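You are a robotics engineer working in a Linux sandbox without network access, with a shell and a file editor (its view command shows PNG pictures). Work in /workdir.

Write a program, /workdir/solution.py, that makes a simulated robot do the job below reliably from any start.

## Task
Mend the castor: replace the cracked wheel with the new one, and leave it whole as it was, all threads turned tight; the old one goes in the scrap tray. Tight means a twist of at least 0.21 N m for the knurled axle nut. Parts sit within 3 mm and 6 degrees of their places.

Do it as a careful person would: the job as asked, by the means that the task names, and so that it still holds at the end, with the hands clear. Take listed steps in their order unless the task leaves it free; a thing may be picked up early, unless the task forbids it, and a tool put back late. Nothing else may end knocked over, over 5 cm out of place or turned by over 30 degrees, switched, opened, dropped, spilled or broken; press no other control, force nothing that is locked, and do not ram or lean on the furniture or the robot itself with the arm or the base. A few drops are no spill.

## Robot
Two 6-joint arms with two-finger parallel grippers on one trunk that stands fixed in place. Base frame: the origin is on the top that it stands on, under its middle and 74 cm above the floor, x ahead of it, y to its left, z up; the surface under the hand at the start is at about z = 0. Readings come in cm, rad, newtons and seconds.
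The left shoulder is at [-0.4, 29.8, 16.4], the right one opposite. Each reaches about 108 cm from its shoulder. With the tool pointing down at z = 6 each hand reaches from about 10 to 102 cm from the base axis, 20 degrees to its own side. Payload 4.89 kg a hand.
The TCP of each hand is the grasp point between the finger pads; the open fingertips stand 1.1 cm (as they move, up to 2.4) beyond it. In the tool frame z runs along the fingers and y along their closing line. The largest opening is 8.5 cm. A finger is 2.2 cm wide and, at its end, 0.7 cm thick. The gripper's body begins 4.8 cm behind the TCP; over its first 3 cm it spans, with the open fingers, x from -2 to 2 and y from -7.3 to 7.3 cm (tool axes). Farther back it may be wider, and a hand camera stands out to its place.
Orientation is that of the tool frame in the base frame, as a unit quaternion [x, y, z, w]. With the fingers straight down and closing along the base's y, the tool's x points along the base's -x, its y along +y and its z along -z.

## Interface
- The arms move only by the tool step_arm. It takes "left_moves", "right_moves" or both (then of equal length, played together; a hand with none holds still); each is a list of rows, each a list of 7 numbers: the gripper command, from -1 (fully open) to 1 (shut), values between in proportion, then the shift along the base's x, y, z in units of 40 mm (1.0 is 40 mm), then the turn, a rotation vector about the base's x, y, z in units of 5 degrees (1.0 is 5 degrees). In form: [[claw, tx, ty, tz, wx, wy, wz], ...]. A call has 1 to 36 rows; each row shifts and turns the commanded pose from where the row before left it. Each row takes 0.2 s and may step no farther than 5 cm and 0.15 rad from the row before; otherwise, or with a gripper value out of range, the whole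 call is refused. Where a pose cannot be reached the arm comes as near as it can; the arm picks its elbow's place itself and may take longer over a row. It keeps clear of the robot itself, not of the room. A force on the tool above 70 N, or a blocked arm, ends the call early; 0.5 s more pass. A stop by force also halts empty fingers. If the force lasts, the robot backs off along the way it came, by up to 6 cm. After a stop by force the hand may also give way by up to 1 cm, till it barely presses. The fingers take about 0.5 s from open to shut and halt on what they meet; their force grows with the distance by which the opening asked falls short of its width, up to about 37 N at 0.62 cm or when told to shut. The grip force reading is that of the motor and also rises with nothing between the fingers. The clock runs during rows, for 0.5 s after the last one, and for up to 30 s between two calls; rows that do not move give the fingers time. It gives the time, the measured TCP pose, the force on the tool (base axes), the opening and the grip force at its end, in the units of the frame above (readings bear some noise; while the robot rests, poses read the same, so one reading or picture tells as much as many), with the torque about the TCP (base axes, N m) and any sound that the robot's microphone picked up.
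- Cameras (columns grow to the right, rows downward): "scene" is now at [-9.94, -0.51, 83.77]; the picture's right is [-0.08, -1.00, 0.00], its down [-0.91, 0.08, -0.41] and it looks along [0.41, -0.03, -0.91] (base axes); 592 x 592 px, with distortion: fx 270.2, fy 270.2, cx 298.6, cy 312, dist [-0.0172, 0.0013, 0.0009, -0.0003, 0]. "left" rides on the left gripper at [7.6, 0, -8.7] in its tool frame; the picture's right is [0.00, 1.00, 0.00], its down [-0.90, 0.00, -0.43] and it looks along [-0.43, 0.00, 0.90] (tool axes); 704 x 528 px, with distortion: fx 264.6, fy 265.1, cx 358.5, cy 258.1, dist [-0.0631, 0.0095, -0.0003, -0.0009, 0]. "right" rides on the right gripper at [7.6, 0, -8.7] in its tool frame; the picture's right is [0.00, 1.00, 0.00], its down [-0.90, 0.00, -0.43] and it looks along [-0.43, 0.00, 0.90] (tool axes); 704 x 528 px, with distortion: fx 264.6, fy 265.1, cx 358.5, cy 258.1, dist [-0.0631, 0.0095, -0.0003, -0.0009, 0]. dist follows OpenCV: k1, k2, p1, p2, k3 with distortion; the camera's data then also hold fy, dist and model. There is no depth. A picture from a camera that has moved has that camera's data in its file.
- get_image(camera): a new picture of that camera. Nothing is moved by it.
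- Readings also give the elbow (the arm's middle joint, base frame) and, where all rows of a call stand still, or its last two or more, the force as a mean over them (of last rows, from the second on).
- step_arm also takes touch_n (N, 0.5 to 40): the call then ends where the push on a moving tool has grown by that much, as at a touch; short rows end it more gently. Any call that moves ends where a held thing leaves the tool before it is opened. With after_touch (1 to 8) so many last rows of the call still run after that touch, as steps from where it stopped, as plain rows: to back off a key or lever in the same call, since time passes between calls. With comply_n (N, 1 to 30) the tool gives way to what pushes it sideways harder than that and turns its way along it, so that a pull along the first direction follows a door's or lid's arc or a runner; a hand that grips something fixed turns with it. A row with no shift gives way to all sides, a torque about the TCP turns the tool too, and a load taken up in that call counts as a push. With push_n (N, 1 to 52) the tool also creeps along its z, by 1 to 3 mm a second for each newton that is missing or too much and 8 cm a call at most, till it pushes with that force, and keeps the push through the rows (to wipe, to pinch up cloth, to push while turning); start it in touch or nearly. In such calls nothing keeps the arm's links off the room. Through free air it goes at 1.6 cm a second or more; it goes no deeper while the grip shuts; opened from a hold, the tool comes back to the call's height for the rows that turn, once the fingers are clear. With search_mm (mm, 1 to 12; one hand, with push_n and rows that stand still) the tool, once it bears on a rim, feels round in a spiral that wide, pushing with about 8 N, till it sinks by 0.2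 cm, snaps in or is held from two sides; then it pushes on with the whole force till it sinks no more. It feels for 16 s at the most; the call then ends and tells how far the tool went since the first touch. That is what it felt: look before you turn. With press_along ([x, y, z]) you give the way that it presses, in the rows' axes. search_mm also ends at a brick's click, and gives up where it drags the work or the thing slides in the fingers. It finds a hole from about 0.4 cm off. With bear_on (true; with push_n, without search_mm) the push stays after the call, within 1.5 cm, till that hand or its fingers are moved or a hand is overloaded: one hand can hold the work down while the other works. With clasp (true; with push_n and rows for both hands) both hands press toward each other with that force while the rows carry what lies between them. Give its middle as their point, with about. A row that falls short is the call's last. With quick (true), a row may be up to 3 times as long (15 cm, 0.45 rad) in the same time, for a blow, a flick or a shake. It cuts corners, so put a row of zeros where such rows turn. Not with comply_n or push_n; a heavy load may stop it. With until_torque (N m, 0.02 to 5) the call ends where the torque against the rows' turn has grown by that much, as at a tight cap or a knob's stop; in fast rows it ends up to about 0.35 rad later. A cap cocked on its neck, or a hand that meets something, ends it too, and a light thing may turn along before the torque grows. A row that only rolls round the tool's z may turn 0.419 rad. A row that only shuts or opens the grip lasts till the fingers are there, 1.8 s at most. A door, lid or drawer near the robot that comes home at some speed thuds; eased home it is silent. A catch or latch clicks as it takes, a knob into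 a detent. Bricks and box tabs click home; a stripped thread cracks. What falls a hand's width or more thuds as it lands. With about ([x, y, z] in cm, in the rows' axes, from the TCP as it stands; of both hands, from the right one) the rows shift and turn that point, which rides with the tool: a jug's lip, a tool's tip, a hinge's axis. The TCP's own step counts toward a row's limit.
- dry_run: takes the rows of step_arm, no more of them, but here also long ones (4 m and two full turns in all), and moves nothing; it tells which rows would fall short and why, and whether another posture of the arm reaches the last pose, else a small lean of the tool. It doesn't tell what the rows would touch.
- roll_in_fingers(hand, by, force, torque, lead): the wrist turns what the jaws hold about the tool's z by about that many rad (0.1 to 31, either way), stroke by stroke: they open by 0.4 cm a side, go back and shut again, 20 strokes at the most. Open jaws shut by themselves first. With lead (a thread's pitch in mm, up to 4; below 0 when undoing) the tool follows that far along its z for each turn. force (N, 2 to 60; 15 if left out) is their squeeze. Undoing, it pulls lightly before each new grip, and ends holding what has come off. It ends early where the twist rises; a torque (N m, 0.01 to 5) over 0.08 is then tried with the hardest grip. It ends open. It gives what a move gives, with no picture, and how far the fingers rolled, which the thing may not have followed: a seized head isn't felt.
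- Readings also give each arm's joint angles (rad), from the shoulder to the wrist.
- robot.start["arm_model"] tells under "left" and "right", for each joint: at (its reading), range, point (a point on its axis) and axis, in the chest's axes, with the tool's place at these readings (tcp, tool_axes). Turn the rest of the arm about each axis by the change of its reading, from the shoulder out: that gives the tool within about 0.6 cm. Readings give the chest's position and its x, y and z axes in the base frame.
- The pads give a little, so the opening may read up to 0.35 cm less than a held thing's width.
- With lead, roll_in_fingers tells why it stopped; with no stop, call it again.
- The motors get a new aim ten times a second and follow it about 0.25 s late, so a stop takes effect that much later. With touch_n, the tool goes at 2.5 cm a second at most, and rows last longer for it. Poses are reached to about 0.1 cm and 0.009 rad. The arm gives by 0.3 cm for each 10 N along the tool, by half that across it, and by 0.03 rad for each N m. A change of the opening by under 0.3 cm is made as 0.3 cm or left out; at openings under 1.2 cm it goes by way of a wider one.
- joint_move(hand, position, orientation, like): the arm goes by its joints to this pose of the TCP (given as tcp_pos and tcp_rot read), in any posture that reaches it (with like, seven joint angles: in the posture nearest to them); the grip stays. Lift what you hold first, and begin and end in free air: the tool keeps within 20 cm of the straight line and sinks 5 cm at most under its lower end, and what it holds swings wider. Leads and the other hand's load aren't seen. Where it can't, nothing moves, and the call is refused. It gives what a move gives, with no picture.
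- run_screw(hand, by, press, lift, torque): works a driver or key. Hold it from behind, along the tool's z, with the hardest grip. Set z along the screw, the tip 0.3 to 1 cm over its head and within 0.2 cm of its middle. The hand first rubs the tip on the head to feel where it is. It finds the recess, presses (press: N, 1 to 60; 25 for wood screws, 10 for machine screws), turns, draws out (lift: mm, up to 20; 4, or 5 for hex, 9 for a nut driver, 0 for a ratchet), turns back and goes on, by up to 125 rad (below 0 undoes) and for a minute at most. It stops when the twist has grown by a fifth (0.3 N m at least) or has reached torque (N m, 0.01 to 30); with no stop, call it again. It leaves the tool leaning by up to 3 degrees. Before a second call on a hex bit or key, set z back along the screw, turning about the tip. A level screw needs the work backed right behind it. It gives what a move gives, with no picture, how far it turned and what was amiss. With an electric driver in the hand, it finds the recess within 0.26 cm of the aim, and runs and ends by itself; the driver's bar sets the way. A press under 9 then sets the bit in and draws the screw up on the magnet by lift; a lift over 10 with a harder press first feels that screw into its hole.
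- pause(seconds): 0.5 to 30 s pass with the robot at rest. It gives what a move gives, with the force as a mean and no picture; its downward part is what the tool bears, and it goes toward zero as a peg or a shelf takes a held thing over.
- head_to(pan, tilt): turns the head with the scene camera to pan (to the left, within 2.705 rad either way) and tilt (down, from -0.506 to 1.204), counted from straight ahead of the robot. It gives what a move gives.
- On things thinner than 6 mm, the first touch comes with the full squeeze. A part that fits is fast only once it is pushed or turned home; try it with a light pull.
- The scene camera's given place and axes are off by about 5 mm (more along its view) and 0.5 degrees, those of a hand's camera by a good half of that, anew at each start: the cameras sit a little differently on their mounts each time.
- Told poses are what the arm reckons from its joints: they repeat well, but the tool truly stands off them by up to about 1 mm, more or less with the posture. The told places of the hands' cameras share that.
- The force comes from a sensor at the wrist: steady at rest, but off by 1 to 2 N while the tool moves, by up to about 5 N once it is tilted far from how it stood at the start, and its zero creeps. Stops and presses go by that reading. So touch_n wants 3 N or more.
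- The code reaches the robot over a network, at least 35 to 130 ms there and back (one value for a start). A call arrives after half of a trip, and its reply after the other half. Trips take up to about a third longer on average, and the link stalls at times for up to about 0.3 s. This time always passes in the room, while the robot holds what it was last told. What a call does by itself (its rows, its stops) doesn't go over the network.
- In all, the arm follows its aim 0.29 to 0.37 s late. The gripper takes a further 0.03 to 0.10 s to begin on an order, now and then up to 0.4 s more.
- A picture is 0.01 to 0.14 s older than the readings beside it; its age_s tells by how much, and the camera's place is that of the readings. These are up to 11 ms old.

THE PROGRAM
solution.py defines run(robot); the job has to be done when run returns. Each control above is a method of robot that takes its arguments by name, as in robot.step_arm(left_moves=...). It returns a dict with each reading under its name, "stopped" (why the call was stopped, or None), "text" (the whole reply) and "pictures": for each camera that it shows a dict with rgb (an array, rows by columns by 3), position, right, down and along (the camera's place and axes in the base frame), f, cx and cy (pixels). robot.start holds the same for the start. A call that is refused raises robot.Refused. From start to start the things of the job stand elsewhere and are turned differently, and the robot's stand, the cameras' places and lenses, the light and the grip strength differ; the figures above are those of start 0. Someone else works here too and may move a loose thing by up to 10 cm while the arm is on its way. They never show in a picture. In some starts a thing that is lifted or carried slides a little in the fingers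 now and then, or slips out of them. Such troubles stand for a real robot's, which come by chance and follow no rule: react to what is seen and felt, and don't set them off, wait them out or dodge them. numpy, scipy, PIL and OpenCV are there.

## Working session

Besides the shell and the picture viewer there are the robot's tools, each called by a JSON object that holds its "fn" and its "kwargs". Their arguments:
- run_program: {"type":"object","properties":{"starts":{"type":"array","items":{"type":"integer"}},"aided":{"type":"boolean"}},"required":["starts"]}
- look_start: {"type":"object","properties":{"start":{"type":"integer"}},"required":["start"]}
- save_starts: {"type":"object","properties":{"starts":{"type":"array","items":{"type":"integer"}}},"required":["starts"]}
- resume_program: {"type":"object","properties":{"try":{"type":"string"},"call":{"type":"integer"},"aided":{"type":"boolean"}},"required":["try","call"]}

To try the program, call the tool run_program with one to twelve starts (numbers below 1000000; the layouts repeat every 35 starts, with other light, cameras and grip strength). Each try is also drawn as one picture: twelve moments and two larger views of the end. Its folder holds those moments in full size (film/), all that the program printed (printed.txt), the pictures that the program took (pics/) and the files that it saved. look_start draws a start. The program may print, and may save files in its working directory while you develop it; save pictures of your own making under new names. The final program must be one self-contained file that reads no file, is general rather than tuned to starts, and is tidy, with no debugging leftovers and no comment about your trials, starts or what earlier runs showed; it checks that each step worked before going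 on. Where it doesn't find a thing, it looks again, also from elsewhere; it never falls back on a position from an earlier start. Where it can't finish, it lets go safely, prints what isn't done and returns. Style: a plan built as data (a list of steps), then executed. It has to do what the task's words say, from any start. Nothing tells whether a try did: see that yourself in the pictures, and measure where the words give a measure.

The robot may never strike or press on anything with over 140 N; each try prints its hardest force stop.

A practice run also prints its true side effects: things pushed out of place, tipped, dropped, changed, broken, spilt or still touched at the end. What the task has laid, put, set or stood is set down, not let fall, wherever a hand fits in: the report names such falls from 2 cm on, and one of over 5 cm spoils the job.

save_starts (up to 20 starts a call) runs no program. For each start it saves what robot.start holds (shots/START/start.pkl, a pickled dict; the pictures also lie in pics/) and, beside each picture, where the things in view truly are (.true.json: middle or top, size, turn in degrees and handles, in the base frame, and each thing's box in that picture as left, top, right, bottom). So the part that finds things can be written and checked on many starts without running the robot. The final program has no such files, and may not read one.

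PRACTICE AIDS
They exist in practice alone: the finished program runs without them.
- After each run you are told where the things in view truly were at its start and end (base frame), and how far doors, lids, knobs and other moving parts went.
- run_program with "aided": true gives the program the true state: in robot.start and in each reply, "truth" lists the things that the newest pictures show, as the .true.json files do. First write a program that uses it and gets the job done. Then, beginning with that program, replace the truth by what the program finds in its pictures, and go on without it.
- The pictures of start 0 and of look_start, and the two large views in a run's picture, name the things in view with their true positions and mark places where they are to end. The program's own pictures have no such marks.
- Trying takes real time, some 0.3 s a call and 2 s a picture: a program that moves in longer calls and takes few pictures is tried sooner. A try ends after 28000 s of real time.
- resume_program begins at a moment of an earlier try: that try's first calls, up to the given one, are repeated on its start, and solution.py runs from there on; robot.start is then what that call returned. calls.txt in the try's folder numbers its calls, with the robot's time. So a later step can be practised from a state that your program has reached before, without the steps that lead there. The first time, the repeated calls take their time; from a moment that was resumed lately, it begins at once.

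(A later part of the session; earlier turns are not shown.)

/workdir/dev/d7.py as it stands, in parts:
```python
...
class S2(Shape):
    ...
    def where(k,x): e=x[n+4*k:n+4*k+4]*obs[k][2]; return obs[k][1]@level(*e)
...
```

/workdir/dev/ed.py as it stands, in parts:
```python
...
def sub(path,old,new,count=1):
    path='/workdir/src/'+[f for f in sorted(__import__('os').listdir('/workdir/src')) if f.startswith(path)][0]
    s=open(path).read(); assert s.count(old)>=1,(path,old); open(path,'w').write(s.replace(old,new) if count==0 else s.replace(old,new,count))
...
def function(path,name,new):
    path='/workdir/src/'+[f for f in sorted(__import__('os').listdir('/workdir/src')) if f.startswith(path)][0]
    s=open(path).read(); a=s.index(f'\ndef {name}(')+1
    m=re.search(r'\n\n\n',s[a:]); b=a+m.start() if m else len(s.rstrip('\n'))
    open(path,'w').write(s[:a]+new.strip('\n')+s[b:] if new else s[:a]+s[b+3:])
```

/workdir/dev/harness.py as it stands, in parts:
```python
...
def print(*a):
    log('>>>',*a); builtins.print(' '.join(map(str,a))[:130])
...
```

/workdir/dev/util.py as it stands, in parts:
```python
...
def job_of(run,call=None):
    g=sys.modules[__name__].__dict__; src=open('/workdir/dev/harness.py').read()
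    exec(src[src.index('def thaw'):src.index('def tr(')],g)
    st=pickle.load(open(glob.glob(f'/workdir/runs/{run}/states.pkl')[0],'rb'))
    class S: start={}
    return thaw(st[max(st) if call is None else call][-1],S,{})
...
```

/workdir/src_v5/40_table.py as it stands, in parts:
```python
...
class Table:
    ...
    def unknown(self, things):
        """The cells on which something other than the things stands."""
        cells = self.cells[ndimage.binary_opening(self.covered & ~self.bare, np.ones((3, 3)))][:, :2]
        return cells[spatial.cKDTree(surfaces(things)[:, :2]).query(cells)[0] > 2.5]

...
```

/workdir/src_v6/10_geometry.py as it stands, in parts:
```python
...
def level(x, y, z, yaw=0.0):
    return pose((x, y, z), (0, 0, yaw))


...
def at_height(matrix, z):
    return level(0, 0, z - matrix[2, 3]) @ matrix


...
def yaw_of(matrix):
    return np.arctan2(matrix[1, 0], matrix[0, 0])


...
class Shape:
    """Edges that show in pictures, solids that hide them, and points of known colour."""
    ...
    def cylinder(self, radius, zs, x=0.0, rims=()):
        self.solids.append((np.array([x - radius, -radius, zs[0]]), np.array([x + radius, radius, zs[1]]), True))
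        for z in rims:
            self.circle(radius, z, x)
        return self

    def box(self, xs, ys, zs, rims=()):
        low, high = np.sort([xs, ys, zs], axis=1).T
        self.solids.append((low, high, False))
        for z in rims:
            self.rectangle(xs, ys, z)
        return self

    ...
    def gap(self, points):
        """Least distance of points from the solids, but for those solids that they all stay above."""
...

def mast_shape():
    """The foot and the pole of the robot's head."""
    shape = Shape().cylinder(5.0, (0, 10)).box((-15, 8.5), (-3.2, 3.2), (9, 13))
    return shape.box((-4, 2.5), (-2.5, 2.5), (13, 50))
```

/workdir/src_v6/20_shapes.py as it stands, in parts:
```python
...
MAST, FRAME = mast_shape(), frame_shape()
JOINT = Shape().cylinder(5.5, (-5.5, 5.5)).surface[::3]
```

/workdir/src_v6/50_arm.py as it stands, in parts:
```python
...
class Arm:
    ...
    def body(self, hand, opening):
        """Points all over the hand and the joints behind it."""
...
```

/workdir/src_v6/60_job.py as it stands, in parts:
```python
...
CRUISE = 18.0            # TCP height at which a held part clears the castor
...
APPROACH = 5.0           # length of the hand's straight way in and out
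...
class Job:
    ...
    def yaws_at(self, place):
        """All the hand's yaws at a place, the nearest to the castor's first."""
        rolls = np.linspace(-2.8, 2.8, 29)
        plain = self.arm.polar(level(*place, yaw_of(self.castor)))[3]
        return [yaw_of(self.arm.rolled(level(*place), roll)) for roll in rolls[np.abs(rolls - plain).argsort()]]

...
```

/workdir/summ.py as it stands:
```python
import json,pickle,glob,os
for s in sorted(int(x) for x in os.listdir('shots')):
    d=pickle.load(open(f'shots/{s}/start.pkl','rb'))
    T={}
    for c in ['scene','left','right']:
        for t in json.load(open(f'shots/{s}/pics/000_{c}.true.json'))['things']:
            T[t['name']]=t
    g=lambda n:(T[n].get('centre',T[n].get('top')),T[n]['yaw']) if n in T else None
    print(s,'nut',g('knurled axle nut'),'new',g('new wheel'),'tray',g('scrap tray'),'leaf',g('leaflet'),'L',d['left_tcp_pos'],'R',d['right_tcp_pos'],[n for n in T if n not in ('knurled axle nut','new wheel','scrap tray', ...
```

```bash
cd /workdir && cat src/30_view.py; cat dev/util.py dev/ed.py build.sh; ls dev; cat dev/none.py dev/harness.py 2>/dev/null
```

```text
# ---------------------------------------------------------------- pictures

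# Least and most greenness, warmth and lightness (logarithmic), counted from the table's colour.
COLOURS = {
    "table": ((-0.085, -0.07, -1.4), (0.12, 0.07, 0.7)),
    "grey": ((-0.25, -0.09, -1.0), (-0.085, 0.09, 1.2)),
    "steel": ((-0.25, -0.09, -1.0), (-0.075, 0.11, 1.2)),
    "black": ((-0.30, -0.12, -3.0), (-0.07, 0.12, -0.35)),
    "brass": ((-0.16, 0.11, -0.9), (0.25, 0.65, 1.0)),
    "brown": ((-0.22, 0.10, -1.4), (0.03, 0.45, 0.3)),
    "yellow": ((0.05, 0.38, -1.4), (1.40, 1.90, 0.8)),
    "red": ((-1.20, 0.25, -1.5), (-0.25, 1.20, 0.6)),
    "blue": ((-0.50, -0.80, -1.8), (0.00, -0.13, 0.6)),
}
COLOUR_BLUR = np.array([0.03, 0.04, 0.2])


def told_pose(picture):
    axes = np.stack([picture["right"], picture["down"], picture["along"]], axis=1)
    return pose(picture["position"], Rotation.from_matrix(axes).as_rotvec())


class View:
    """One picture, the camera's nominal pose and its correction, and the table's colour in that camera."""

    def __init__(self, picture, nominal, correction, table_colour=None, blockers=()):
        self.rgb = np.asarray(picture["rgb"])[:, :, :3].astype(np.float32)
        self.nominal, self.correction = nominal, correction
        self.focal = np.array([picture["f"], picture.get("fy", picture["f"])])
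        self.centre = np.array([picture["cx"], picture["cy"]])
        self.dist = np.asarray(picture.get("dist", np.zeros(5)), float)
        self.blockers = blockers
        self._slopes = {}
        red, green, blue = np.log(cv2.GaussianBlur(self.rgb, (0, 0), 0.9) + 4).transpose(2, 0, 1)
        self.colours = np.dstack([green - (red + blue) / 2, (red - blue) / 2, (red + green + blue) / 3])
        self.table_colour = self._commonest_green() if table_colour is None else table_colour

    def _commonest_green(self):
        ahead = np.mgrid[5:70, -45:45, 0:1].reshape(3, -1).T
        colours = sample(self.colours, self.project(ahead[self.sees(ahead)]))
        alike = np.abs(colours[::10, None, :2] - colours[:, :2]).max(axis=2) < 0.035
        best = (alike @ (np.clip(colours[:, 0] - 0.05, 0, 0.12) * (colours[:, 2] > 3.9))).argmax()
        return np.median(colours[alike[best]], axis=0)

    @property
    def camera(self):
        return self.nominal @ pose(self.correction[:3], self.correction[3:])

    def project(self, points):
        """Pixels of points; those behind the camera or far aside land outside the picture."""
        local = carry(inverse(self.camera), points)
        depth = np.maximum(local[..., 2], 1e-3)
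        x, y = local[..., 0] / depth, local[..., 1] / depth
        k1, k2, p1, p2, k3 = self.dist
        r2 = np.minimum(x * x + y * y, 4.0)
        radial = 1 + r2 * (k1 + r2 * (k2 + r2 * k3))
        bent = np.stack([x * radial + 2 * p1 * x * y + p2 * (r2 + 2 * x * x),
                         y * radial + p1 * (r2 + 2 * y * y) + 2 * p2 * x * y], axis=-1)
        return np.where(r2[..., None] < 4.0, bent * self.focal + self.centre, -1e3)

    def inside(self, pixels, margin=3):
        size = np.array(self.rgb.shape[1::-1])
        return ((pixels >= margin) & (pixels < size - 1 - margin)).all(axis=-1)

    def sees(self, points, blockers=()):
        """Which points are in the picture and hidden neither by the gripper nor by the blockers."""
        seen = self.inside(self.project(points))
        for shape, where in [*self.blockers, *blockers]:
            back = inverse(where)
            seen &= ~shape.hides(carry(back, points), carry(back, self.camera[:3, 3]))
        return seen

    def likeness(self, colour, points):
        """From 0 to 1, how much the picture has this colour at the points."""
        low, high = COLOURS[colour]
        found = sample(self.colours, self.project(points)) - self.table_colour
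        return np.clip(0.5 + np.minimum(found - low, high - found) / COLOUR_BLUR, 0, 1).prod(axis=-1)

    def edge_strength(self, pixels, normals, blur):
        """The picture's slope across the given directions, over all three colours."""
        if blur not in self._slopes:
            smooth = cv2.GaussianBlur(np.log(self.rgb + 40), (0, 0), blur)
            self._slopes[blur] = [cv2.Sobel(smooth, cv2.CV_32F, *d) * blur / 8 for d in ((1, 0), (0, 1))]
        dx, dy = (sample(slope, pixels) for slope in self._slopes[blur])
        return np.sqrt(((dx * normals[..., :1] + dy * normals[..., 1:]) ** 2).mean(axis=-1))


def sample(image, pixels):
    """Bilinear values of an image at pixels of any array shape; zero outside it."""
    flat = pixels.reshape(-1, 2).astype(np.float32)
    padded = np.vstack([flat, np.zeros((-len(flat) % 1024 or 1024, 2), np.float32)]).reshape(-1, 1024, 2)
    values = cv2.remap(image, padded, None, cv2.INTER_LINEAR)
    return values.reshape(-1, *image.shape[2:])[:len(flat)].reshape(*pixels.shape[:-1], *image.shape[2:])


def across(directions):
    """Unit normals to directions in a picture."""
    return directions[..., ::-1] * (1, -1) / (np.linalg.norm(directions, axis=-1, keepdims=True) + 1e-12)


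def outline(view, shape, where, blockers=()):
    """The shape's visible edge points (in its own frame), with their pixels and normals."""
    points = carry(where, shape.points)
    facing = ((carry(inverse(where), view.camera[:3, 3]) - shape.points) * shape.facings).sum(axis=1) >= 0
    seen = facing & view.sees(points, [(shape, where), *blockers])
    pixels = view.project(points[seen])
    ahead = view.project(carry(where, (shape.points + 0.02 * shape.tangents)[seen]))
    return shape.points[seen], pixels, across(ahead - pixels)


def best_shift(view, pixels, normals, span):
    """The shift, by up to span pixels, that lays an outline best on the picture's edges."""
    shifts = np.mgrid[-span:span + 1:1.5, -span:span + 1:1.5].reshape(2, -1).T
    skip = len(pixels) // 250 + 1
    strength = view.edge_strength(pixels[::skip] + shifts[:, None], normals[::skip], 1.3)
    merit = (strength / (strength + 0.05)).sum(axis=1) * (1 - 0.1 * (shifts ** 2).sum(axis=1) / span ** 2)
    return shifts[merit.argmax()]


def match_edges(view, shape, where, reach, blockers=(), span=0):
    """Looks across each visible edge point for the picture's edge, up to reach pixels off."""
    points, pixels, normals = outline(view, shape, where, blockers)
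    if span:
        pixels = pixels + best_shift(view, pixels, normals, span)
    offsets = np.arange(-reach - 0.5, reach + 0.75, 0.5)
    strength = view.edge_strength(pixels[:, None] + offsets[:, None] * normals[:, None], normals[:, None],
                                  0.8 if reach <= 3 else 1.3)
    before, here, after = strength[:, :-2], strength[:, 1:-1], strength[:, 2:]
    merit = np.where((here >= before) & (here > after), here / (here + 0.04), 0.0)
    best = (merit * np.exp(-0.5 * (offsets[1:-1] / (0.7 * reach)) ** 2)).argmax(axis=1)
    before, here, after, merit = (a[np.arange(len(best)), best] for a in (before, here, after, merit))
    offset = offsets[1:-1][best] + 0.25 * np.clip((before - after) / (before - 2 * here + after - 1e-9), -1, 1)
    weight = np.where(merit > 0, here ** 2 / (here ** 2 + 0.02 ** 2), 0.0)
    return points, pixels + offset[:, None] * normals, normals, weight, offset


def agreement(shape, views, where, blockers=(), reach=2):
    """The share of the shape's visible edge points that the pictures bear out."""
    matches = [match_edges(view, shape, where, reach, blockers) for view in views]
    borne = np.concatenate([weight * (np.abs(offset) < reach - 1.1) for *_, weight, offset in matches])
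    return float(borne.mean()) if len(borne) >= 20 else 0.0


def about(where, pivot):
    """A placing that shifts and turns a shape freely about a pivot in its frame."""
    return lambda values: where @ pivot @ pose(values[:3], values[3:]) @ inverse(pivot)


def align(shape, views, placing, spread, span=12, blockers=()):
    """Least-squares fit of a shape's edges to pictures in which it lies up to span pixels off.

    placing(values) gives the shape's pose; the values start at zero and are held there as weakly
    as spread says. Returns the pose and its agreement with the pictures.
    """
    values, spread = np.zeros(len(spread)), np.array(spread, float)

    def matched(reach, within=0):
        where = placing(values)
        return [match_edges(view, shape, where, reach, blockers, within) for view in views]

    def errors(scaled, matches, softness):
        parts, where = [scaled], placing(scaled * spread)
        for view, (points, targets, normals, weight, _) in zip(views, matches):
            error = ((view.project(carry(where, points)) - targets) * normals).sum(axis=1)
            parts.append(np.sign(error) * softness * np.sqrt(weight * np.log1p((error / softness) ** 2)))
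        return np.concatenate(parts)

    for reach, within, softness in ((5, span, 4.0), (5, 0, 1.2), (4, 0, 1.0), (3, 0, 0.7), (2, 0, 0.5), (2, 0, 0.5)):
        values = spread * optimize.least_squares(errors, values / spread, args=(matched(reach, within), softness),
                                                 max_nfev=12).x
    return placing(values), agreement(shape, views, placing(values), blockers)


def colour_fit(shape, views, where, blockers=(), surroundings=True):
    """From 0 to 1, how well the pictures have the shape's colours where they should show."""
    found = {}
    for (colour, points), view in itertools.product(shape.facing_up(where), views):
        if surroundings or colour != "table":
            seen = view.sees(carry(where, points) + 0.15 * UP, [(shape, where), *blockers])
            found.setdefault(colour, []).extend(view.likeness(colour, carry(where, points))[seen])
    return float(np.prod([np.mean(values or [0.7]) for values in found.values()]) ** (1 / len(found)))


def search(shape, views, middle, radius, yaws=(0.0,), step=0.4, count=3):
    """The likeliest places of a shape on the table, judged by its colours: (merit, pose), best first."""
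    inner = int(radius / step)
    rim = int(max(np.hypot(*points[:, :2].T).max() for _, points in shape.patches) / step) + 2
    axis = np.arange(-inner - rim, inner + rim + 1) * step
    plane = np.stack(np.meshgrid(middle[0] + axis, middle[1] + axis, [0.0], indexing="ij"), -1).reshape(-1, 3)
    totals = {colour: 0.0 for colour, _ in shape.patches}
    for colour, points in shape.patches:
        cells = plane + points[0, 2] * UP
        seen = np.array([view.sees(cells) for view in views])
        likeness = (seen * [view.likeness(colour, cells) for view in views]).sum(axis=0)
        likeness = np.where(seen.any(axis=0), likeness / np.maximum(seen.sum(axis=0), 1), 0.25)
        likeness = likeness.reshape(len(axis), -1).astype(np.float32)
        corners = [np.round(carry(level(0, 0, 0, yaw), points)[:, :2] / step).astype(int) + rim for yaw in yaws]
        totals[colour] += np.array([sum(likeness[i:i + 2 * inner + 1, j:j + 2 * inner + 1] for i, j in turned)
                                    for turned in corners])
    shares = [total / sum(len(p) for c, p in shape.patches if c == colour) for colour, total in totals.items()]
    merit = np.prod(shares, axis=0) ** (1 / len(shares))
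    best = ndimage.gaussian_filter(merit.max(axis=0), 1.0)
    peaks = np.argwhere((best == ndimage.maximum_filter(best, int(5 / step))) & (best > 0.3))
    peaks = sorted(peaks, key=lambda peak: -best[tuple(peak)])[:count]
    return [(float(best[i, j]), level(middle[0] + axis[i + rim], middle[1] + axis[j + rim], 0,
                                      yaws[merit[:, i, j].argmax()])) for i, j in peaks]
import pickle,glob,sys,json,time
import numpy as np, cv2
from scipy.spatial.transform import Rotation
def load_src(upto='90'):
    g=sys.modules[__name__].__dict__
    exec(compile(''.join(open(f).read() for f in sorted(glob.glob('/workdir/src/*.py')) if f.split('/')[-1][:2]<upto),'src','exec'),g); return g
load_src()
np.set_printoptions(precision=3,suppress=True,linewidth=220)
def shots(run): return pickle.load(open(glob.glob(f'/workdir/runs/{run}/shots.pkl')[0],'rb'))
def hand_of(s): return pose(s["p"],Rotation.from_quat(s["q"]).as_rotvec())@Arm.FLIP
def mkview(s,arm=None,colour=None,mount=None,corr=None):
    if s.get('cam')=='scene': return View(s['pic'],told_pose(s['pic']),np.zeros(6))
    T=hand_of(s)
    if arm is not None: mount,corr,colour=arm.mount,arm.mount_correction,arm.table_colour
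    v=View(s['pic'],told_pose(s['pic']) if mount is None else T@mount,np.zeros(6) if corr is None else corr,colour,[(gripper_shape(s['opening']),T)]); v.tool=T
    return v
def job_of(run,call=None):
    g=sys.modules[__name__].__dict__; src=open('/workdir/dev/harness.py').read()
    exec(src[src.index('def thaw'):src.index('def tr(')],g)
    st=pickle.load(open(glob.glob(f'/workdir/runs/{run}/states.pkl')[0],'rb'))
    class S: start={}
    return thaw(st[max(st) if call is None else call][-1],S,{})
def rectify(v,where,xs,ys,z,res=40,grid=True):
    X,Y=np.meshgrid(np.arange(xs[0],xs[1],1/res),np.arange(ys[1],ys[0],-1/res))
    px=v.project(carry(where,np.stack([X,Y,X*0+z],-1))).astype(np.float32)
    im=np.clip(cv2.remap(v.rgb,px,None,cv2.INTER_CUBIC),0,255).astype(np.uint8)
    if grid:
        for x in range(int(np.ceil(xs[0])),int(xs[1])+1):
            c=int((x-xs[0])*res); im[::4,min(c,im.shape[1]-1)]=(255,0,255); cv2.putText(im,str(x),(c+2,12),0,0.45,(255,255,0),1)
        for y in range(int(np.ceil(ys[0])),int(ys[1])+1):
            r=int((ys[1]-y)*res); im[min(r,im.shape[0]-1),::4]=(255,0,255); cv2.putText(im,str(y),(2,r-2),0,0.45,(255,255,0),1)
    return im
def overlay(v,shape,where,size=400,tag='',blockers=(),pad=12):
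    _,px,_=outline(v,shape,where,blockers); al=v.project(carry(where,shape.points)); al=al[v.inside(al)]
    if not len(al): al=np.array([[0,0],[700,500.]])
    c=(al.min(0)+al.max(0))/2; h=(al.max(0)-al.min(0)).max()/2+pad; k=size/(2*h)
    M=np.array([[k,0,-k*(c[0]-h)],[0,k,-k*(c[1]-h)]]); im=np.clip(cv2.warpAffine(v.rgb,M,(size,size),flags=cv2.INTER_CUBIC),0,255).astype(np.uint8)
    for p in (px-c+h)*k: cv2.circle(im,(int(p[0]*16),int(p[1]*16)),14,(255,0,255),-1,cv2.LINE_AA,4)
    cv2.putText(im,tag,(3,14),0,0.5,(255,255,0),1); return im
def tile(ims,out='/tmp/a.png',W=2000):
    w=max(i.shape[1] for i in ims);h=max(i.shape[0] for i in ims); cols=min(len(ims),max(1,W//w)); M=np.zeros((-(-len(ims)//cols)*h,cols*w,3),np.uint8)
    for k,i in enumerate(ims): M[(k//cols)*h:(k//cols)*h+i.shape[0],(k%cols)*w:(k%cols)*w+i.shape[1]]=i
    cv2.imwrite(out,M[:,:,::-1])
import re
def sub(path,old,new,count=1):
    path='/workdir/src/'+[f for f in sorted(__import__('os').listdir('/workdir/src')) if f.startswith(path)][0]
    s=open(path).read(); assert s.count(old)>=1,(path,old); open(path,'w').write(s.replace(old,new) if count==0 else s.replace(old,new,count))
def method(path,name,new):
    path='/workdir/src/'+[f for f in sorted(__import__('os').listdir('/workdir/src')) if f.startswith(path)][0]
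    s=open(path).read(); a=s.index(f'\n    def {name}(')+1
    m=re.search(r'\n\n(    def |    # ---|    @|\n|$)',s[a:]); b=a+m.start() if m else len(s.rstrip('\n'))
    open(path,'w').write(s[:a]+new.strip('\n')+s[b:] if new else s[:a]+s[b+2:])
def function(path,name,new):
    path='/workdir/src/'+[f for f in sorted(__import__('os').listdir('/workdir/src')) if f.startswith(path)][0]
    s=open(path).read(); a=s.index(f'\ndef {name}(')+1
    m=re.search(r'\n\n\n',s[a:]); b=a+m.start() if m else len(s.rstrip('\n'))
    open(path,'w').write(s[:a]+new.strip('\n')+s[b:] if new else s[:a]+s[b+3:])
#!/bin/bash
cd /workdir
if [ $# = 0 ]; then cat src/*.py > solution.py; else cat src/*.py dev/harness.py "$@" > solution.py; fi
python3 -m py_compile solution.py && wc -l solution.py
base.py
col1.py
crop.py
d1.py
d2.py
d3.py
d4.py
d5.py
d6.py
d7.py
d8.py
d9.py
e1.py
e2.py
e3.py
e4.py
e5.py
ed.py
harness.py
m1.py
m2.py
m3.py
m4.py
main1.py
none.py
ortho.py
r.py
refine.py
sheet.py
t_scene.py
util.py
x1.py
x2.py



# ================================================================ dev harness
import pickle, time, traceback, os, builtins
np.set_printoptions(precision=3, suppress=True, linewidth=220)
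_LOG=[]
def log(*a):
    if not _LOG: _LOG.append(open('log.txt','w'))
    builtins.print(*a,file=_LOG[0],flush=True)
def print(*a):
    log('>>>',*a); builtins.print(' '.join(map(str,a))[:130])
class Spy:
    """Logs each call."""
    def __init__(s, robot): s.r=robot; s.start=robot.start; s.n=0; s.Refused=robot.Refused; s.side='right'; s.shots=[]; s.tag=''; s.last=robot.start; s.truth={}
    def __getattr__(s, name):
        if name.startswith('__'): raise AttributeError(name)
        f=getattr(s.r,name)
        def call(**kw):
            s.n+=1
            L=f(**kw)
            for k in kw:
                if k.endswith('_moves'): s.side=k[:-6]
            h=s.side
            for t in L.get('truth') or []: s.truth[t['name']]=t
            if name=='get_image':
                c=kw['camera']; pic=dict(L['pictures'][c]); hh=c if c!='scene' else h
                pic['rgb']=np.asarray(pic['rgb'])[:,:,:3].astype(np.uint8)
                s.shots.append(dict(tag=f'{s.n} {s.tag}',cam=c,pic=pic,p=s.last[hh+'_tcp_pos'],q=s.last[hh+'_tcp_rot'],opening=s.last[hh+'_opening'],truth=L.get('truth')))
                log(f'  #{s.n} image {c} (shot {len(s.shots)-1})')
            elif name=='dry_run':
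                if 'every row is in reach' not in L['text']: log(f'  #{s.n} dry',L['text'][:200].replace('\n',' '))
            else:
                s.last=L
                T=pose(L[h+'_tcp_pos'],Rotation.from_quat(L[h+'_tcp_rot']).as_rotvec())@Arm.FLIP
                extra=[l[:150] for l in L['text'].split('\n') if l and not l.startswith(('stops so','stopped','t:','left','right','chest','head','truth'))]
                opts={k:v for k,v in kw.items() if not k.endswith('_moves')}
                if name!='pause': log(f"  #{s.n} t{L['t']:.0f} {h[0]}{len(kw.get(h+'_moves',[]))}",opts or '',L[h+'_tcp_pos'],f'y{yaw_of(T):.3f} t{tilt_of(T):.3f} F',L[h+'_ft_force'],'Tz',L[h+'_torque'][2],'o',L[h+'_opening'],(L['stopped'] or '').split('): ')[-1][:40],extra or '')
            return L
        return call
_align=align
def align(shape,views,placing,spread,*a,**k):
    first=placing(np.zeros(len(spread))); w,q=_align(shape,views,placing,spread,*a,**k); d=inverse(first)@w
    log('     align',w[:3,3],f'yaw {yaw_of(w):.3f} tilt {tilt_of(w):.3f} agree {q:.2f} change',d[:3,3],turn_of(d))
    return w,q
_search=search
def search(*a,**k):
    f=_search(*a,**k); log('     search',[(round(m,2),np.round(w[:2,3],1).tolist()) for m,w in f]); return f
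_colour_fit=colour_fit
def colour_fit(*a,**k):
    f=_colour_fit(*a,**k); log(f'     colours {f:.2f}'); return f
def freeze(o,seen):
    if isinstance(o,Spy): return ('robot',)
    if type(o).__name__ in ('Job','Arm','Table','Part','Shape'):
        if id(o) in seen: return ('ref',id(o))
        seen[id(o)]=1
        return ('obj',id(o),type(o).__name__,{k:freeze(v,seen) for k,v in o.__dict__.items() if k not in('first_views','state')})
    if isinstance(o,dict): return ('dict',{k:freeze(v,seen) for k,v in o.items()})
    if isinstance(o,list): return ('list',[freeze(v,seen) for v in o])
    if isinstance(o,tuple): return ('tuple',[freeze(v,seen) for v in o])
    return ('raw',o.copy() if isinstance(o,np.ndarray) else o)
def thaw(f,spy,seen):
    k=f[0]
    if k=='robot': return spy
    if k=='ref': return seen[f[1]]
    if k=='obj':
        o=object.__new__(globals()[f[2]]); seen[f[1]]=o
        for a,v in f[3].items(): o.__dict__[a]=thaw(v,spy,seen)
        if f[2]=='Arm': o.state=spy.start
        if f[2]=='Table' and 'unknown' not in o.__dict__:
            o.covered&=~o.bare; o.unknown=None
        if f[2]=='Job':
            for a,v in dict(bad_grips=[],width=0.0,hold_seen=False,inspections=0).items(): o.__dict__.setdefault(a,v)
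            for n,p in make_parts().items():
                p.place,p.where=o.parts[n].place,o.parts[n].where
                o.parts[n].__dict__.update(p.__dict__)
            if o.table.unknown is None:
                t=o.table; t.covered&=spatial.cKDTree(surfaces(o.things())[:,:2]).query(t.cells[...,:2])[0]>2.5
                t.unknown=spatial.cKDTree(t.cells[ndimage.binary_opening(t.covered,np.ones((3,3)))][:,:2])
        return o
    if k=='dict': return {a:thaw(v,spy,seen) for a,v in f[1].items()}
    if k=='list': return [thaw(v,spy,seen) for v in f[1]]
    if k=='tuple': return tuple(thaw(v,spy,seen) for v in f[1])
    return f[1]
def tr(spy,*names):
    for n,t in spy.truth.items():
        if any(k in n for k in names): log('     TRUTH',n,t.get('centre') or t.get('top'),'yaw',t.get('yaw'),'tilt',t.get('tilt'),t.get('foot_top_z'))
STATES={}; CUR=[0]
def mark(job,what):
    spy=job.robot; log('STATE',what,'after call',spy.n); STATES[spy.n]=(CUR[0],what,freeze(job,{}))
def wrap_method(name,before=None,after=None):
    f=getattr(Job,name)
    def g(job,*a,**k):
        if before: before(job,*a)
        try: return f(job,*a,**k)
        finally:
            if after: after(job,*a)
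    setattr(Job,name,g)
def _held(job,*a):
    if job.held: off=job.in_hand@job.held.grip; log('     in hand',off[:3,3],turn_of(off)); tr(job.robot,job.held.name)
def _found(job,part,*a):
    tr(job.robot,part.name); t=[t for n,t in job.robot.truth.items() if part.name in n]
    print('inspect',part.name,part.place,np.round(carry(part.where,(part.shape.surface.min(0)+part.shape.surface.max(0))/2),1),f'{np.degrees(tilt_of(part.where)):.0f}','true',t and (t[0]['centre'],t[0]['tilt']))
wrap_method('check_hold',after=_held); wrap_method('leave_on_seat',after=lambda j,p,*a:tr(j.robot,p.name))
wrap_method('recover',before=lambda j:mark(j,'recover')); wrap_method('inspect',before=lambda j,*a:mark(j,'inspect'),after=_found)
_best_grip=Job.best_grip
def _bg(job,part):
    t=time.process_time(); h,w=_best_grip(job,part); log('     GRIP',h[:3,3],f'yaw {yaw_of(h):.2f} slant',slant_of(h),'width',w,f'{time.process_time()-t:.1f}s'); return h,w
Job.best_grip=_bg
wrap_method('let_go',before=lambda j,*a:log('     LETGO slant',slant_of(j.arm.hand),'part tilt %.2f'%tilt_of(j.arm.hand@j.in_hand),'lowest %.2f'%j.held.lowest(j.arm.hand@j.in_hand)))
_carry_out=carry_out
def carry_out(job,step):
    if step in PLAN: CUR[0]=PLAN.index(step)
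    job.robot.tag=step.words; mark(job,f'STEP {CUR[0]} {step.words}')
    return _carry_out(job,step)
def resumed(robot,run,call):
    import glob
    spy=Spy(robot); i,what,f=pickle.load(open(glob.glob(f'/workdir/runs/{run}/states.pkl')[0],'rb'))[call]
    job=thaw(f,spy,{}); spy.side=job.arm.side; spy.n=call
    job.arm.rest()
    for a in job.arms.values(): a.state=job.arm.state
    return spy,job,i,what
def dump(spy):
    pickle.dump(spy.shots,open('shots.pkl','wb')); pickle.dump(STATES,open('states.pkl','wb'))
_run=run
def run(robot):
    spy=Spy(robot)
    try: _run(spy)
    except Exception: log(traceback.format_exc()); builtins.print(traceback.format_exc()[-500:])
    finally: dump(spy)
def go_on(robot,run,call,upto=99,prepare=None):
    spy,job,i,what=resumed(robot,run,call)
    for k in ('bad_places',): job.__dict__.setdefault(k,[])
    for p in job.parts.values():
        if p.place=='axle' and abs(p.where[2,3]-p.seat)<0.05: p.place='seat'
    try:
        if prepare: prepare(job)
        for step in PLAN[i:upto+1]:
            if not carry_out(job,step): print('FAILED',step.words); break
        tr(spy,'')
    except Exception: log(traceback.format_exc()); builtins.print(traceback.format_exc()[-500:])
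    finally: dump(spy)
```

```bash
cd /workdir && sed -n 290,366p src/60_job.py; grep -n "STATE" runs/031_start101/log.txt | head -30
```

```text
        self.held, part.place, self.hold_seen = part, "hand", False
        self.in_hand = inverse(self.arm.hand) @ part.where
        axis = self.in_hand[:3, 2]
        if part.is_round and abs(axis[1]) < 0.5:
            self.in_hand[:3, :3] = leaning(np.arctan2(axis[0], axis[2]))[:3, :3]

    def let_go(self, place, where):
        part, self.held = self.held, None
        part.place, part.where = place, where
        self.arm.jaws(max(self.width, self.arm.opening) + PLAY)

    def check_hold(self):
        """Measures how the part lies in the hand; its height and tilt change only if it has plainly slid."""
        part, view, last = self.held, self.arm.look(), self.arm.hand @ self.in_hand
        if self.jaws_empty():
            raise Trouble(f"the {part.name} isn't in the hand")
        twist = 1e-6 if part.is_round else 0.03

        def fitted(swing, sink, tilt):
            guess = last @ part.pinch @ leaning(swing) @ inverse(part.pinch)
            return align(part.shape, [view], about(guess, part.pinch), (0.3, 0.3, sink, tilt, tilt, twist), span=18)

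        self.hold_seen = False
        if tilt_of(self.in_hand) < 1.0 and self.jaws_fit():
            still, fits = fitted(0, 1e-6, 1e-6), [fitted(0, 0.4, 0.02)]
            if fits[0][1] < 0.5:
                fits += [fitted(swing, 0.4, 0.04) for swing in (0.15, -0.15, 0.35, -0.35, 0.6, -0.6)]
            where, share = max(fits, key=lambda fit: fit[1] ** 2 * len(outline(view, part.shape, fit[0])[0]))
            slide = inverse(last @ part.pinch) @ where @ part.pinch
            if share < still[1] + 0.17 or (abs(slide[2, 3]) < 0.22 and tilt_of(slide) < 0.035):
                where, share = still
            if share > FAINT:
                self.in_hand, self.hold_seen = inverse(self.arm.hand) @ where, True

    def holds_square(self):
        """Whether the part is seen to lie in the hand well enough to go on the axle."""
        off = self.in_hand @ self.held.grip
        return (self.hold_seen and tilt_of(off) < 0.07 and abs(np.sin(yaw_of(off))) < 0.2
                and (np.abs(off[:3, 3]) < (0.8, 0.8, 0.45)).all())

    def hand_for(self, where):
        """The upright hand's pose that brings the held part to this place and yaw."""
        turned = level(0, 0, 0, yaw_of(where) - (0 if self.held.is_round else yaw_of(self.in_hand)))
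        return level(*(where[:3, 3] - carry(turned, self.in_hand[:3, 3]))) @ turned

    def lower_round(self, part, hand):
        """Lowers the open fingers round a part; for a thin one, until they feel what it lies on."""
        thin = part.bite < 0.15
        way = (inverse(self.arm.aim) @ hand)[2, 3] - 0.4 * thin
        touched = self.arm.feel(self.arm.aim @ level(0, 0, way), step=0.1 if thin else 0.3)
        short = (inverse(hand) @ self.arm.hand)[2, 3]
        if touched:
            self.arm.move(self.arm.aim @ level(0, 0, 0.2))
        if short > 0.3:
            part.place = "lost"
            raise Trouble(f"the fingers met something above the {part.name}")

    def reach_round(self, part, yaw):
        """Brings the open fingers round a part that is on the axle."""
        hand = level(*(part.where @ part.grip)[:3, 3], yaw)
        self.open_for(part.width)
        self.travel(at_height(hand, CRUISE))
        self.arm.settle(at_height(hand, max(hand[2, 3] + part.height - part.bite, AXLE_TIP) + 0.5))
        self.lower_round(part, hand)

    def take_off(self, part):
        self.reach_round(part, yaw_of(part.where) + (self.arm.sign * np.pi / 2 if part.bite < 0.15 else 0))
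        self.grip(part)
        self.draw_off()

    def draw_off(self):
        if self.arm.feel_to_height(AXLE_TIP + 0.8 + self.held.grip[2, 3], step=0.5, force=15):
            raise Trouble(f"the {self.held.name} sticks on the axle")
        self.arm.go_to_height(CRUISE)
        self.check_hold()

    def best_grip(self, part):
1:STATE STEP 0 find the castor after call 0
6:STATE STEP 1 park the other arm after call 5
8:STATE STEP 2 find the new wheel and the scrap tray after call 6
28:STATE STEP 3 measure the castor after call 10
38:STATE STEP 4 take off the nut after call 22
136:STATE STEP 5 take off the washer after call 107
168:STATE STEP 6 take off the fork plate after call 133
199:STATE STEP 7 take off the thread guard after call 158
230:STATE STEP 8 take off the outer wheel after call 183
261:STATE STEP 9 take off the brake block after call 208
292:STATE STEP 10 put the cracked wheel in the scrap tray after call 233
309:STATE recover after call 245
311:STATE recover after call 246
313:STATE recover after call 247
315:STATE recover after call 248
317:STATE recover after call 249
319:STATE recover after call 250
321:STATE recover after call 251
323:STATE recover after call 252
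325:STATE recover after call 253
327:STATE STEP 10 lift the hand off the work after call 254
328:STATE STEP 10 put what is in the hand on the table after call 255
346:STATE STEP 10 let go where the hand is after call 270
```

```bash
cd /workdir && cat > dev/x1.py <<'EOF'
import sys; sys.path.insert(0,'/workdir/dev')
from ed import *
function('10','mast_shape','''
def mast_shape():
    """The foot of the robot's head, and its pole, which leans back."""
    shape = Shape().cylinder(5.0, (0, 10)).box((-15, 8.5), (-3.2, 3.2), (9, 13))
    for z in range(13, 50, 4):
        shape.cylinder(2.3, (z, z + 4), x=1.5 - 0.23 * z)
    return shape
''')
sub('20','JOINT = Shape().cylinder(5.5, (-5.5, 5.5))','JOINT = Shape().cylinder(4.5, (-4.5, 4.5))')
EOF
python3 dev/x1.py; cat > dev/x2.py <<'EOF'
import sys; sys.path.insert(0,'/workdir/dev')
import util; from util import *
for run in ['031_start101','031_start102','031_start100']:
    st=pickle.load(open(f'/workdir/runs/{run}/states.pkl','rb'))
    c=[k for k,v in st.items() if 'STEP 10' in v[1]][0]
    job=job_of(run,c); part=job.parts['cracked wheel']; part.place='hand'
    print(run,job.tray.where[:3,3],yaw_of(job.tray.where),len(job.table.unknown.data))
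    spots = [(job.tray.where @ level(x, y, 0.4) @ part.grip)[:3, 3] for x, y in itertools.product((0, -1.3, 1.3), repeat=2)]
    for spot in spots[:4]:
        out=[]
        for yaw in job.yaws_at(spot)[:21:3]:
            hand=level(*spot,yaw)
            way_in = [hand @ level(0, 0, back) for back in (APPROACH, APPROACH / 2, 0.3)]
            way_in += [at_height(way_in[0], z) for z in np.arange(CRUISE, way_in[0][2, 3], -3.0)]
            pts=np.vstack([job.arm.body(h,5.08) for h in way_in])
            out.append((round(yaw,1),round(job.gap(way_in,5.08),1),round(MAST.gap(pts),1)))
        print(np.round(spot,1),[tuple(map(float,o)) for o in out])
EOF
python3 dev/x2.py; python3 summ.py | head -40
```

```text
031_start101 [ 7.821 13.403  0.   ] 0.7876606057606359 9547
[ 7.8 13.4  4.8] [(0.7, 2.0, 2.0), (1.1, 1.3, 1.3), (0.1, 2.5, 2.5), (1.7, 1.3, 1.3), (-0.5, 2.5, 2.5), (2.3, 2.5, 2.5), (-1.1, 2.5, 2.5)]
[ 8.7 12.5  4.8] [(0.9, 0.8, 0.8), (0.5, 1.8, 2.4), (1.5, 0.9, 0.9), (-0.1, 1.9, 1.9), (2.1, 1.5, 1.5), (-0.7, 2.4, 2.4), (2.7, 1.7, 1.7)]
[ 6.9 14.3  4.8] [(0.7, 1.9, 2.3), (1.1, 1.7, 1.7), (0.1, 2.1, 2.3), (1.7, 1.7, 1.7), (-0.5, 2.3, 2.3), (2.3, 2.3, 2.3), (-1.1, 2.3, 2.3)]
[ 6.9 12.5  4.8] [(0.7, 1.3, 1.3), (1.1, 0.3, 0.3), (0.1, 1.4, 1.4), (1.7, 0.5, 0.5), (-0.5, 1.4, 1.4), (2.3, 1.4, 1.4), (-1.1, 1.4, 1.4)]
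031_start102 [ 8.287 12.734  0.   ] 0.7751759643608078 9838
[ 8.3 12.7  4.8] [(0.7, 1.6, 1.6), (1.1, 0.6, 0.6), (0.1, 2.0, 2.0), (1.7, 0.8, 0.8), (-0.5, 2.1, 2.1), (2.3, 2.5, 2.5), (-1.1, 2.6, 2.6)]
[ 9.2 11.8  4.8] [(0.9, 0.1, 0.1), (0.5, 1.8, 1.9), (1.5, 0.3, 0.3), (-0.1, 1.2, 1.2), (2.1, 1.5, 1.5), (-0.7, 1.7, 1.7), (2.7, 1.1, 1.1)]
[ 7.4 13.7  4.8] [(0.7, 1.9, 2.2), (1.1, 1.3, 1.3), (0.1, 2.1, 2.3), (1.7, 1.4, 1.4), (-0.5, 2.3, 2.3), (2.3, 2.3, 2.3), (-1.1, 2.3, 2.3)]
[ 7.4 11.8  4.8] [(0.7, 0.8, 0.8), (1.1, 0.0, 0.0), (0.1, 1.1, 1.1), (1.7, 0.0, 0.0), (-0.5, 1.1, 1.1), (2.3, 1.2, 1.2), (-1.1, 1.5, 1.5)]
031_start100 [55.003 33.865  0.   ] 0.7864960795799876 8209
[55.  33.9  4.8] [(-0.7, 3.0, 44.1), (-1.1, 2.9, 44.1), (-0.1, 3.1, 44.1), (-1.7, 3.1, 44.1), (0.5, 2.9, 44.1), (-2.3, 3.0, 44.1), (1.1, 2.9, 44.1)]
[55.9 32.9  4.8] [(-0.7, 3.0, 44.4), (-1.1, 2.9, 44.4), (-0.1, 2.6, 44.4), (-1.7, 2.0, 44.4), (0.5, 1.8, 44.4), (-2.3, 1.9, 44.4), (1.1, 1.8, 44.4)]
[54.1 34.8  4.8] [(-0.9, 3.0, 43.9), (-0.5, 2.9, 43.9), (-1.5, 2.5, 43.9), (0.1, 2.1, 43.9), (-2.1, 1.8, 43.9), (0.7, 1.9, 43.9), (-2.7, 1.8, 43.9)]
[54.1 32.9  4.8] [(-0.7, 1.9, 43.0), (-1.1, 1.8, 43.0), (-0.1, 2.1, 43.0), (-1.7, 2.7, 43.0), (0.5, 2.9, 43.0), (-2.3, 3.1, 43.0), (1.1, 2.9, 43.0)]
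0 nut ([28.3, -15.6, 11.4], -45.0) new ([55.9, -29.0, 1.4], -50.0) tray ([8.1, 13.1, 0.4], -45.0) leaf ([50.8, 2.6, 13.3], -48.0) L [47.22, 5.07, 36.33] R [44.26, -42.9, 32.76] []
1 nut ([28.3, -15.6, 11.4], -45.0) new ([61.9, -32.1, 1.4], -77.0) tray ([8.1, 13.1, 0.4], -45.0) leaf ([52.7, 2.7, 13.3], -49.0) L [38.82, 1.49, 37.31] R [53.33, -52.7, 36.78] []
2 nut ([28.3, -15.6, 11.4], -45.0) new ([48.7, -30.1, 1.4], -4.0) tray ([8.1, 13.1, 0.4], -45.0) leaf ([56.2, -1.6, 13.3], -42.0) L [47.21, 5.05, 38.46] R [46.87, -49.1, 40.22] []
3 nut ([28.3, -15.6, 11.4], -45.0) new ([44.2, -13.0, 1.4], -147.0) tray ([8.1, 13.1, 0.4], -45.0) leaf ([50.5, 8.3, 13.3], -44.0) L [47.25, 4.72, 31.92] R [45.53, -32.74, 39.59] []
4 nut ([28.3, -15.6, 11.4], -45.0) new ([42.9, -27.9, 1.4], 2.0) tray ([8.1, 13.1, 0.4], -45.0) leaf ([50.1, 8.3, 13.3], -46.0) L [47.42, 2.29, 32.83] R [51.34, -28.19, 32.87] []
5 nut ([28.3, -15.6, 11.4], -45.0) new ([35.8, -27.1, 1.4], -167.0) tray ([8.1, 13.1, 0.4], -45.0) leaf ([50.0, 4.9, 13.3], -50.0) L [56.06, -2.18, 32.94] R [49.18, -45.44, 37.05] []
6 nut ([28.3, -15.6, 11.4], -45.0) new ([37.9, -40.5, 1.4], 106.0) tray ([8.1, 13.1, 0.4], -45.0) leaf ([53.8, -1.8, 13.3], -56.0) L [47.46, 0.08, 30.87] R [45.7, -53.51, 36.23] []
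7 nut ([26.9, 14.1, 11.4], -135.0) new ([17.4, 4.3, 1.4], 24.0) tray ([55.5, 34.3, 2.0], -135.0) leaf ([52.8, -3.7, 13.3], -138.0) L [54.23, 54.82, 33.16] R [38.7, 4.02, 36.32] []
8 nut ([28.3, -15.6, 11.4], -45.0) new ([53.0, -21.5, 1.4], 7.0) tray ([8.1, 13.1, 0.4], -45.0) leaf ([51.5, 7.7, 13.3], -45.0) L [47.22, 5.44, 40.71] R [53.59, -58.51, 34.15] []
9 nut ([28.3, -15.6, 11.4], -45.0) new ([48.1, -19.2, 1.4], -50.0) tray ([8.1, 13.1, 0.4], -45.0) leaf ([50.7, 7.7, 13.3], -44.0) L [56.14, -1.55, 33.06] R [41.7, -37.63, 40.11] []
11 nut ([28.3, -15.6, 11.4], -45.0) new ([40.6, -25.4, 1.4], -113.0) tray ([8.1, 13.1, 0.4], -45.0) leaf ([51.5, 7.7, 13.3], -45.0) L [47.44, 0.98, 32.47] R [53.16, -44.17, 37.1] []
12 nut ([28.3, -15.6, 11.4], -45.0) new ([43.6, -23.3, 1.4], -105.0) tray ([8.1, 13.1, 0.4], -45.0) leaf ([48.7, 7.0, 13.3], -44.0) L [47.12, 5.8, 33.59] R [51.34, -28.18, 33.6] []
13 nut ([28.3, -15.6, 11.4], -45.0) new ([44.3, -23.8, 1.4], -38.0) tray ([8.1, 13.1, 0.4], -45.0) leaf ([53.0, 2.5, 13.3], -48.0) L [38.84, -0.44, 37.52] R [49.57, -48.25, 36.27] []
14 nut ([26.9, 14.1, 11.4], -135.0) new ([19.0, 2.4, 1.4], 76.0) tray ([55.5, 34.3, 2.0], -135.0) leaf ([51.8, -1.9, 13.3], -135.0) L [56.01, 53.83, 39.51] R [38.83, -0.87, 36.46] []
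15 nut ([28.3, -15.6, 11.4], -45.0) new ([43.6, -19.7, 1.4], 69.0) tray ([8.1, 13.1, 0.4], -45.0) leaf ([50.0, 5.8, 13.3], -44.0) L [38.8, 1.69, 36.62] R [47.64, -42.55, 32.76] []
16 nut ([24.7, -12.0, 11.4], -45.0) new ([45.0, -25.6, 1.4], 71.0) tray ([4.6, 16.6, 0.4], -45.0) leaf ([41.4, 9.0, 13.3], -33.0) L [46.7, 8.69, 32.77] R [51.33, -28.23, 32.71] []
17 nut ([26.9, 14.1, 11.4], -135.0) new ([21.5, -15.5, 1.4], 145.0) tray ([55.5, 34.3, 2.0], -135.0) leaf ([55.2, -1.1, 13.3], -137.0) L [53.64, 47.87, 33.97] R [47.4, -2.68, 34.15] []
18 nut ([28.3, -15.6, 11.4], -45.0) new ([47.8, -30.7, 1.4], -105.0) tray ([8.1, 13.1, 0.4], -45.0) leaf ([55.5, -1.6, 13.3], -41.0) L [47.23, 4.75, 37.45] R [54.59, -53.84, 30.49] []
19 nut ([28.3, -15.6, 11.4], -45.0) new ([42.3, -26.6, 1.4], -145.0) tray ([8.1, 13.1, 0.4], -45.0) leaf ([51.5, 7.7, 13.3], -45.0) L [56.05, -2.68, 31.67] R [40.88, -45.86, 30.07] []
20 nut ([24.7, -12.0, 11.4], -45.0) new ([32.2, -24.1, 1.4], -72.0) tray ([4.6, 16.6, 0.4], -45.0) leaf ([54.4, 0.9, 13.3], -39.0) L [47.37, 3.24, 38.56] R [51.53, -47.48, 31.67] []
21 nut ([28.3, -15.6, 11.4], -45.0) new ([54.9, -40.5, 1.4], -36.0) tray ([8.1, 13.1, 0.4], -45.0) leaf ([58.9, -2.1, 13.3], -44.0) L [38.49, -4.6, 37.27] R [40.04, -47.13, 32.64] []
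22 nut ([28.3, -15.6, 11.4], -45.0) new ([36.1, -27.8, 1.4], -99.0) tray ([8.1, 13.1, 0.4], -45.0) leaf ([54.6, 2.3, 13.3], -46.0) L [38.71, -2.66, 35.48] R [46.55, -53.01, 35.36] []
23 nut ([28.3, -15.6, 11.4], -45.0) new ([54.7, -29.3, 1.4], -121.0) tray ([8.1, 13.1, 0.4], -45.0) leaf ([57.3, -0.6, 13.3], -43.0) L [47.23, 4.57, 35.11] R [53.52, -55.36, 33.82] []
24 nut ([28.3, -15.6, 11.4], -45.0) new ([44.4, -34.6, 1.4], 19.0) tray ([8.1, 13.1, 0.4], -45.0) leaf ([52.8, 3.5, 13.3], -49.0) L [47.45, -1.67, 29.73] R [50.12, -60.35, 39.25] []
25 nut ([26.9, 14.1, 11.4], -135.0) new ([18.5, -2.6, 1.4], 51.0) tray ([55.5, 34.3, 2.0], -135.0) leaf ([54.4, 0.1, 13.3], -134.0) L [46.24, 46.02, 40.26] R [47.43, -1.84, 39.45] []
26 nut ([26.9, 14.1, 11.4], -135.0) new ([10.8, -8.2, 1.4], -118.0) tray ([55.5, 34.3, 2.0], -135.0) leaf ([52.1, -1.1, 13.3], -130.0) L [42.67, 48.67, 32.83] R [47.33, -3.53, 36.26] []
27 nut ([28.3, -15.6, 11.4], -45.0) new ([52.6, -27.9, 1.4], 146.0) tray ([8.1, 13.1, 0.4], -45.0) leaf ([51.5, 7.7, 13.3], -45.0) L [47.44, 1.96, 33.08] R [53.32, -53.52, 30.44] []
28 nut ([28.3, -15.6, 11.4], -45.0) new ([34.4, -37.6, 1.4], 38.0) tray ([8.1, 13.1, 0.4], -45.0) leaf ([53.6, -1.4, 13.3], -54.0) L [55.73, -5.89, 32.59] R [49.84, -46.85, 32.58] []
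29 nut ([28.3, -15.6, 11.4], -45.0) new ([54.4, -29.9, 1.4], -155.0) tray ([8.1, 13.1, 0.4], -45.0) leaf ([49.4, 5.9, 13.3], -42.0) L [47.48, 0.83, 39.84] R [47.29, -40.7, 38.31] []
30 nut ([26.9, 14.1, 11.4], -135.0) new ([17.2, -0.4, 1.4], 63.0) tray ([55.5, 34.3, 2.0], -135.0) leaf ([54.1, -0.5, 13.3], -136.0) L [56.63, 51.89, 40.13] R [38.76, 2.33, 35.82] []
31 nut ([28.3, -15.6, 11.4], -45.0) new ([46.5, -20.7, 1.4], -176.0) tray ([8.1, 13.1, 0.4], -45.0) leaf ([48.8, 6.0, 13.3], -45.0) L [46.91, 7.16, 30.19] R [52.14, -42.73, 36.48] []
32 nut ([28.3, -15.6, 11.4], -45.0) new ([43.4, -25.0, 1.4], -158.0) tray ([8.1, 13.1, 0.4], -45.0) leaf ([52.5, 2.0, 13.3], -51.0) L [47.14, 5.27, 36.55] R [46.88, -43.92, 32.3] []
33 nut ([28.3, -15.6, 11.4], -45.0) new ([40.6, -30.9, 1.4], 101.0) tray ([8.1, 13.1, 0.4], -45.0) leaf ([52.0, 4.3, 13.3], -43.0) L [47.31, 4.3, 30.32] R [40.59, -51.09, 38.91] []
34 nut ([28.3, -15.6, 11.4], -45.0) new ([31.2, -31.5, 1.4], 56.0) tray ([8.1, 13.1, 0.4], -45.0) leaf ([57.7, -0.8, 13.3], -41.0) L [38.82, -2.02, 34.98] R [41.95, -46.98, 39.32] []
```

```bash
cd /workdir && cat > dev/x2.py <<'EOF'
import sys; sys.path.insert(0,'/workdir/dev')
import util; from util import *
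run='031_start101'
st=pickle.load(open(f'/workdir/runs/{run}/states.pkl','rb'))
c=[k for k,v in st.items() if 'STEP 10' in v[1]][0]
job=job_of(run,c); part=job.parts['cracked wheel']; part.place='hand'
job.tray.where=level(4.6,16.6,0,0.785)
spots = [(job.tray.where @ level(x, y, 0.4) @ part.grip)[:3, 3] for x, y in itertools.product((0, -1.3, 1.3), repeat=2)]
for spot in spots:
    out=[]
    for yaw in job.yaws_at(spot)[:21:3]:
        hand=level(*spot,yaw)
        way_in = [hand @ level(0, 0, back) for back in (APPROACH, APPROACH / 2, 0.3)]
        way_in += [at_height(way_in[0], z) for z in np.arange(CRUISE, way_in[0][2, 3], -3.0)]
        pts=np.vstack([job.arm.body(h,5.08) for h in way_in])
        out.append((round(yaw,1),round(job.gap(way_in,5.08),1),round(MAST.gap(pts),1)))
    print(np.round(spot,1),[tuple(map(float,o)) for o in out])
EOF
python3 dev/x2.py; ls runs | grep -E "start(16|20)$"
```

```text
[ 4.6 16.6  4.8] [(0.8, 2.2, 2.2), (1.2, 2.2, 2.2), (0.2, 2.2, 2.2), (1.8, 2.2, 2.2), (-0.4, 2.2, 2.2), (2.4, 2.2, 2.2), (-1.0, 2.2, 2.2)]
[ 5.5 15.7  4.8] [(0.7, 1.9, 2.1), (1.1, 1.8, 2.1), (0.1, 2.0, 2.1), (1.7, 2.1, 2.1), (-0.5, 2.1, 2.1), (2.3, 2.1, 2.1), (-1.1, 2.1, 2.1)]
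[ 3.7 17.5  4.8] [(0.8, 2.0, 2.5), (1.2, 1.8, 2.5), (0.2, 2.0, 2.5), (1.8, 2.5, 2.5), (-0.4, 2.5, 2.5), (2.4, 2.5, 2.5), (-1.0, 2.5, 2.5)]
[ 3.7 15.7  4.8] [(0.8, 1.0, 1.0), (1.2, 1.0, 1.0), (0.2, 1.0, 1.0), (1.8, 1.0, 1.0), (-0.4, 1.0, 1.0), (2.4, 1.0, 1.0), (-1.0, 1.0, 1.0)]
[ 4.6 14.8  4.8] [(0.8, 0.9, 0.9), (1.2, 0.9, 0.9), (0.2, 0.9, 0.9), (1.8, 0.9, 0.9), (-0.4, 0.9, 0.9), (2.4, 0.9, 0.9), (-1.0, 0.9, 0.9)]
[ 2.8 16.6  4.8] [(0.8, 1.2, 1.2), (0.4, 1.2, 1.2), (1.4, 1.2, 1.2), (-0.2, 1.2, 1.2), (2.0, 1.2, 1.2), (-0.8, 1.2, 1.2), (2.6, 1.2, 1.2)]
[ 5.5 17.5  4.8] [(0.8, 3.1, 3.4), (1.2, 2.9, 3.4), (0.2, 2.7, 3.4), (1.8, 2.0, 3.4), (-0.4, 1.8, 3.4), (2.4, 2.0, 3.4), (-1.0, 1.8, 3.4)]
[ 6.4 16.6  4.8] [(0.7, 1.9, 3.3), (1.1, 1.8, 3.3), (0.1, 2.1, 3.3), (1.7, 2.0, 3.3), (-0.5, 1.8, 3.3), (2.3, 1.9, 3.3), (-1.1, 1.8, 3.3)]
[ 4.6 18.4  4.8] [(0.8, 1.9, 3.7), (1.2, 1.8, 3.7), (0.2, 2.0, 3.7), (1.8, 2.0, 3.7), (-0.4, 1.8, 3.7), (2.4, 1.9, 3.7), (-1.0, 1.8, 3.7)]
009_start16
015_start16
016_start16
026_start16
026_start20
```

```bash
cd /workdir && ./build.sh dev/none.py
```

```text
1786 solution.py
```

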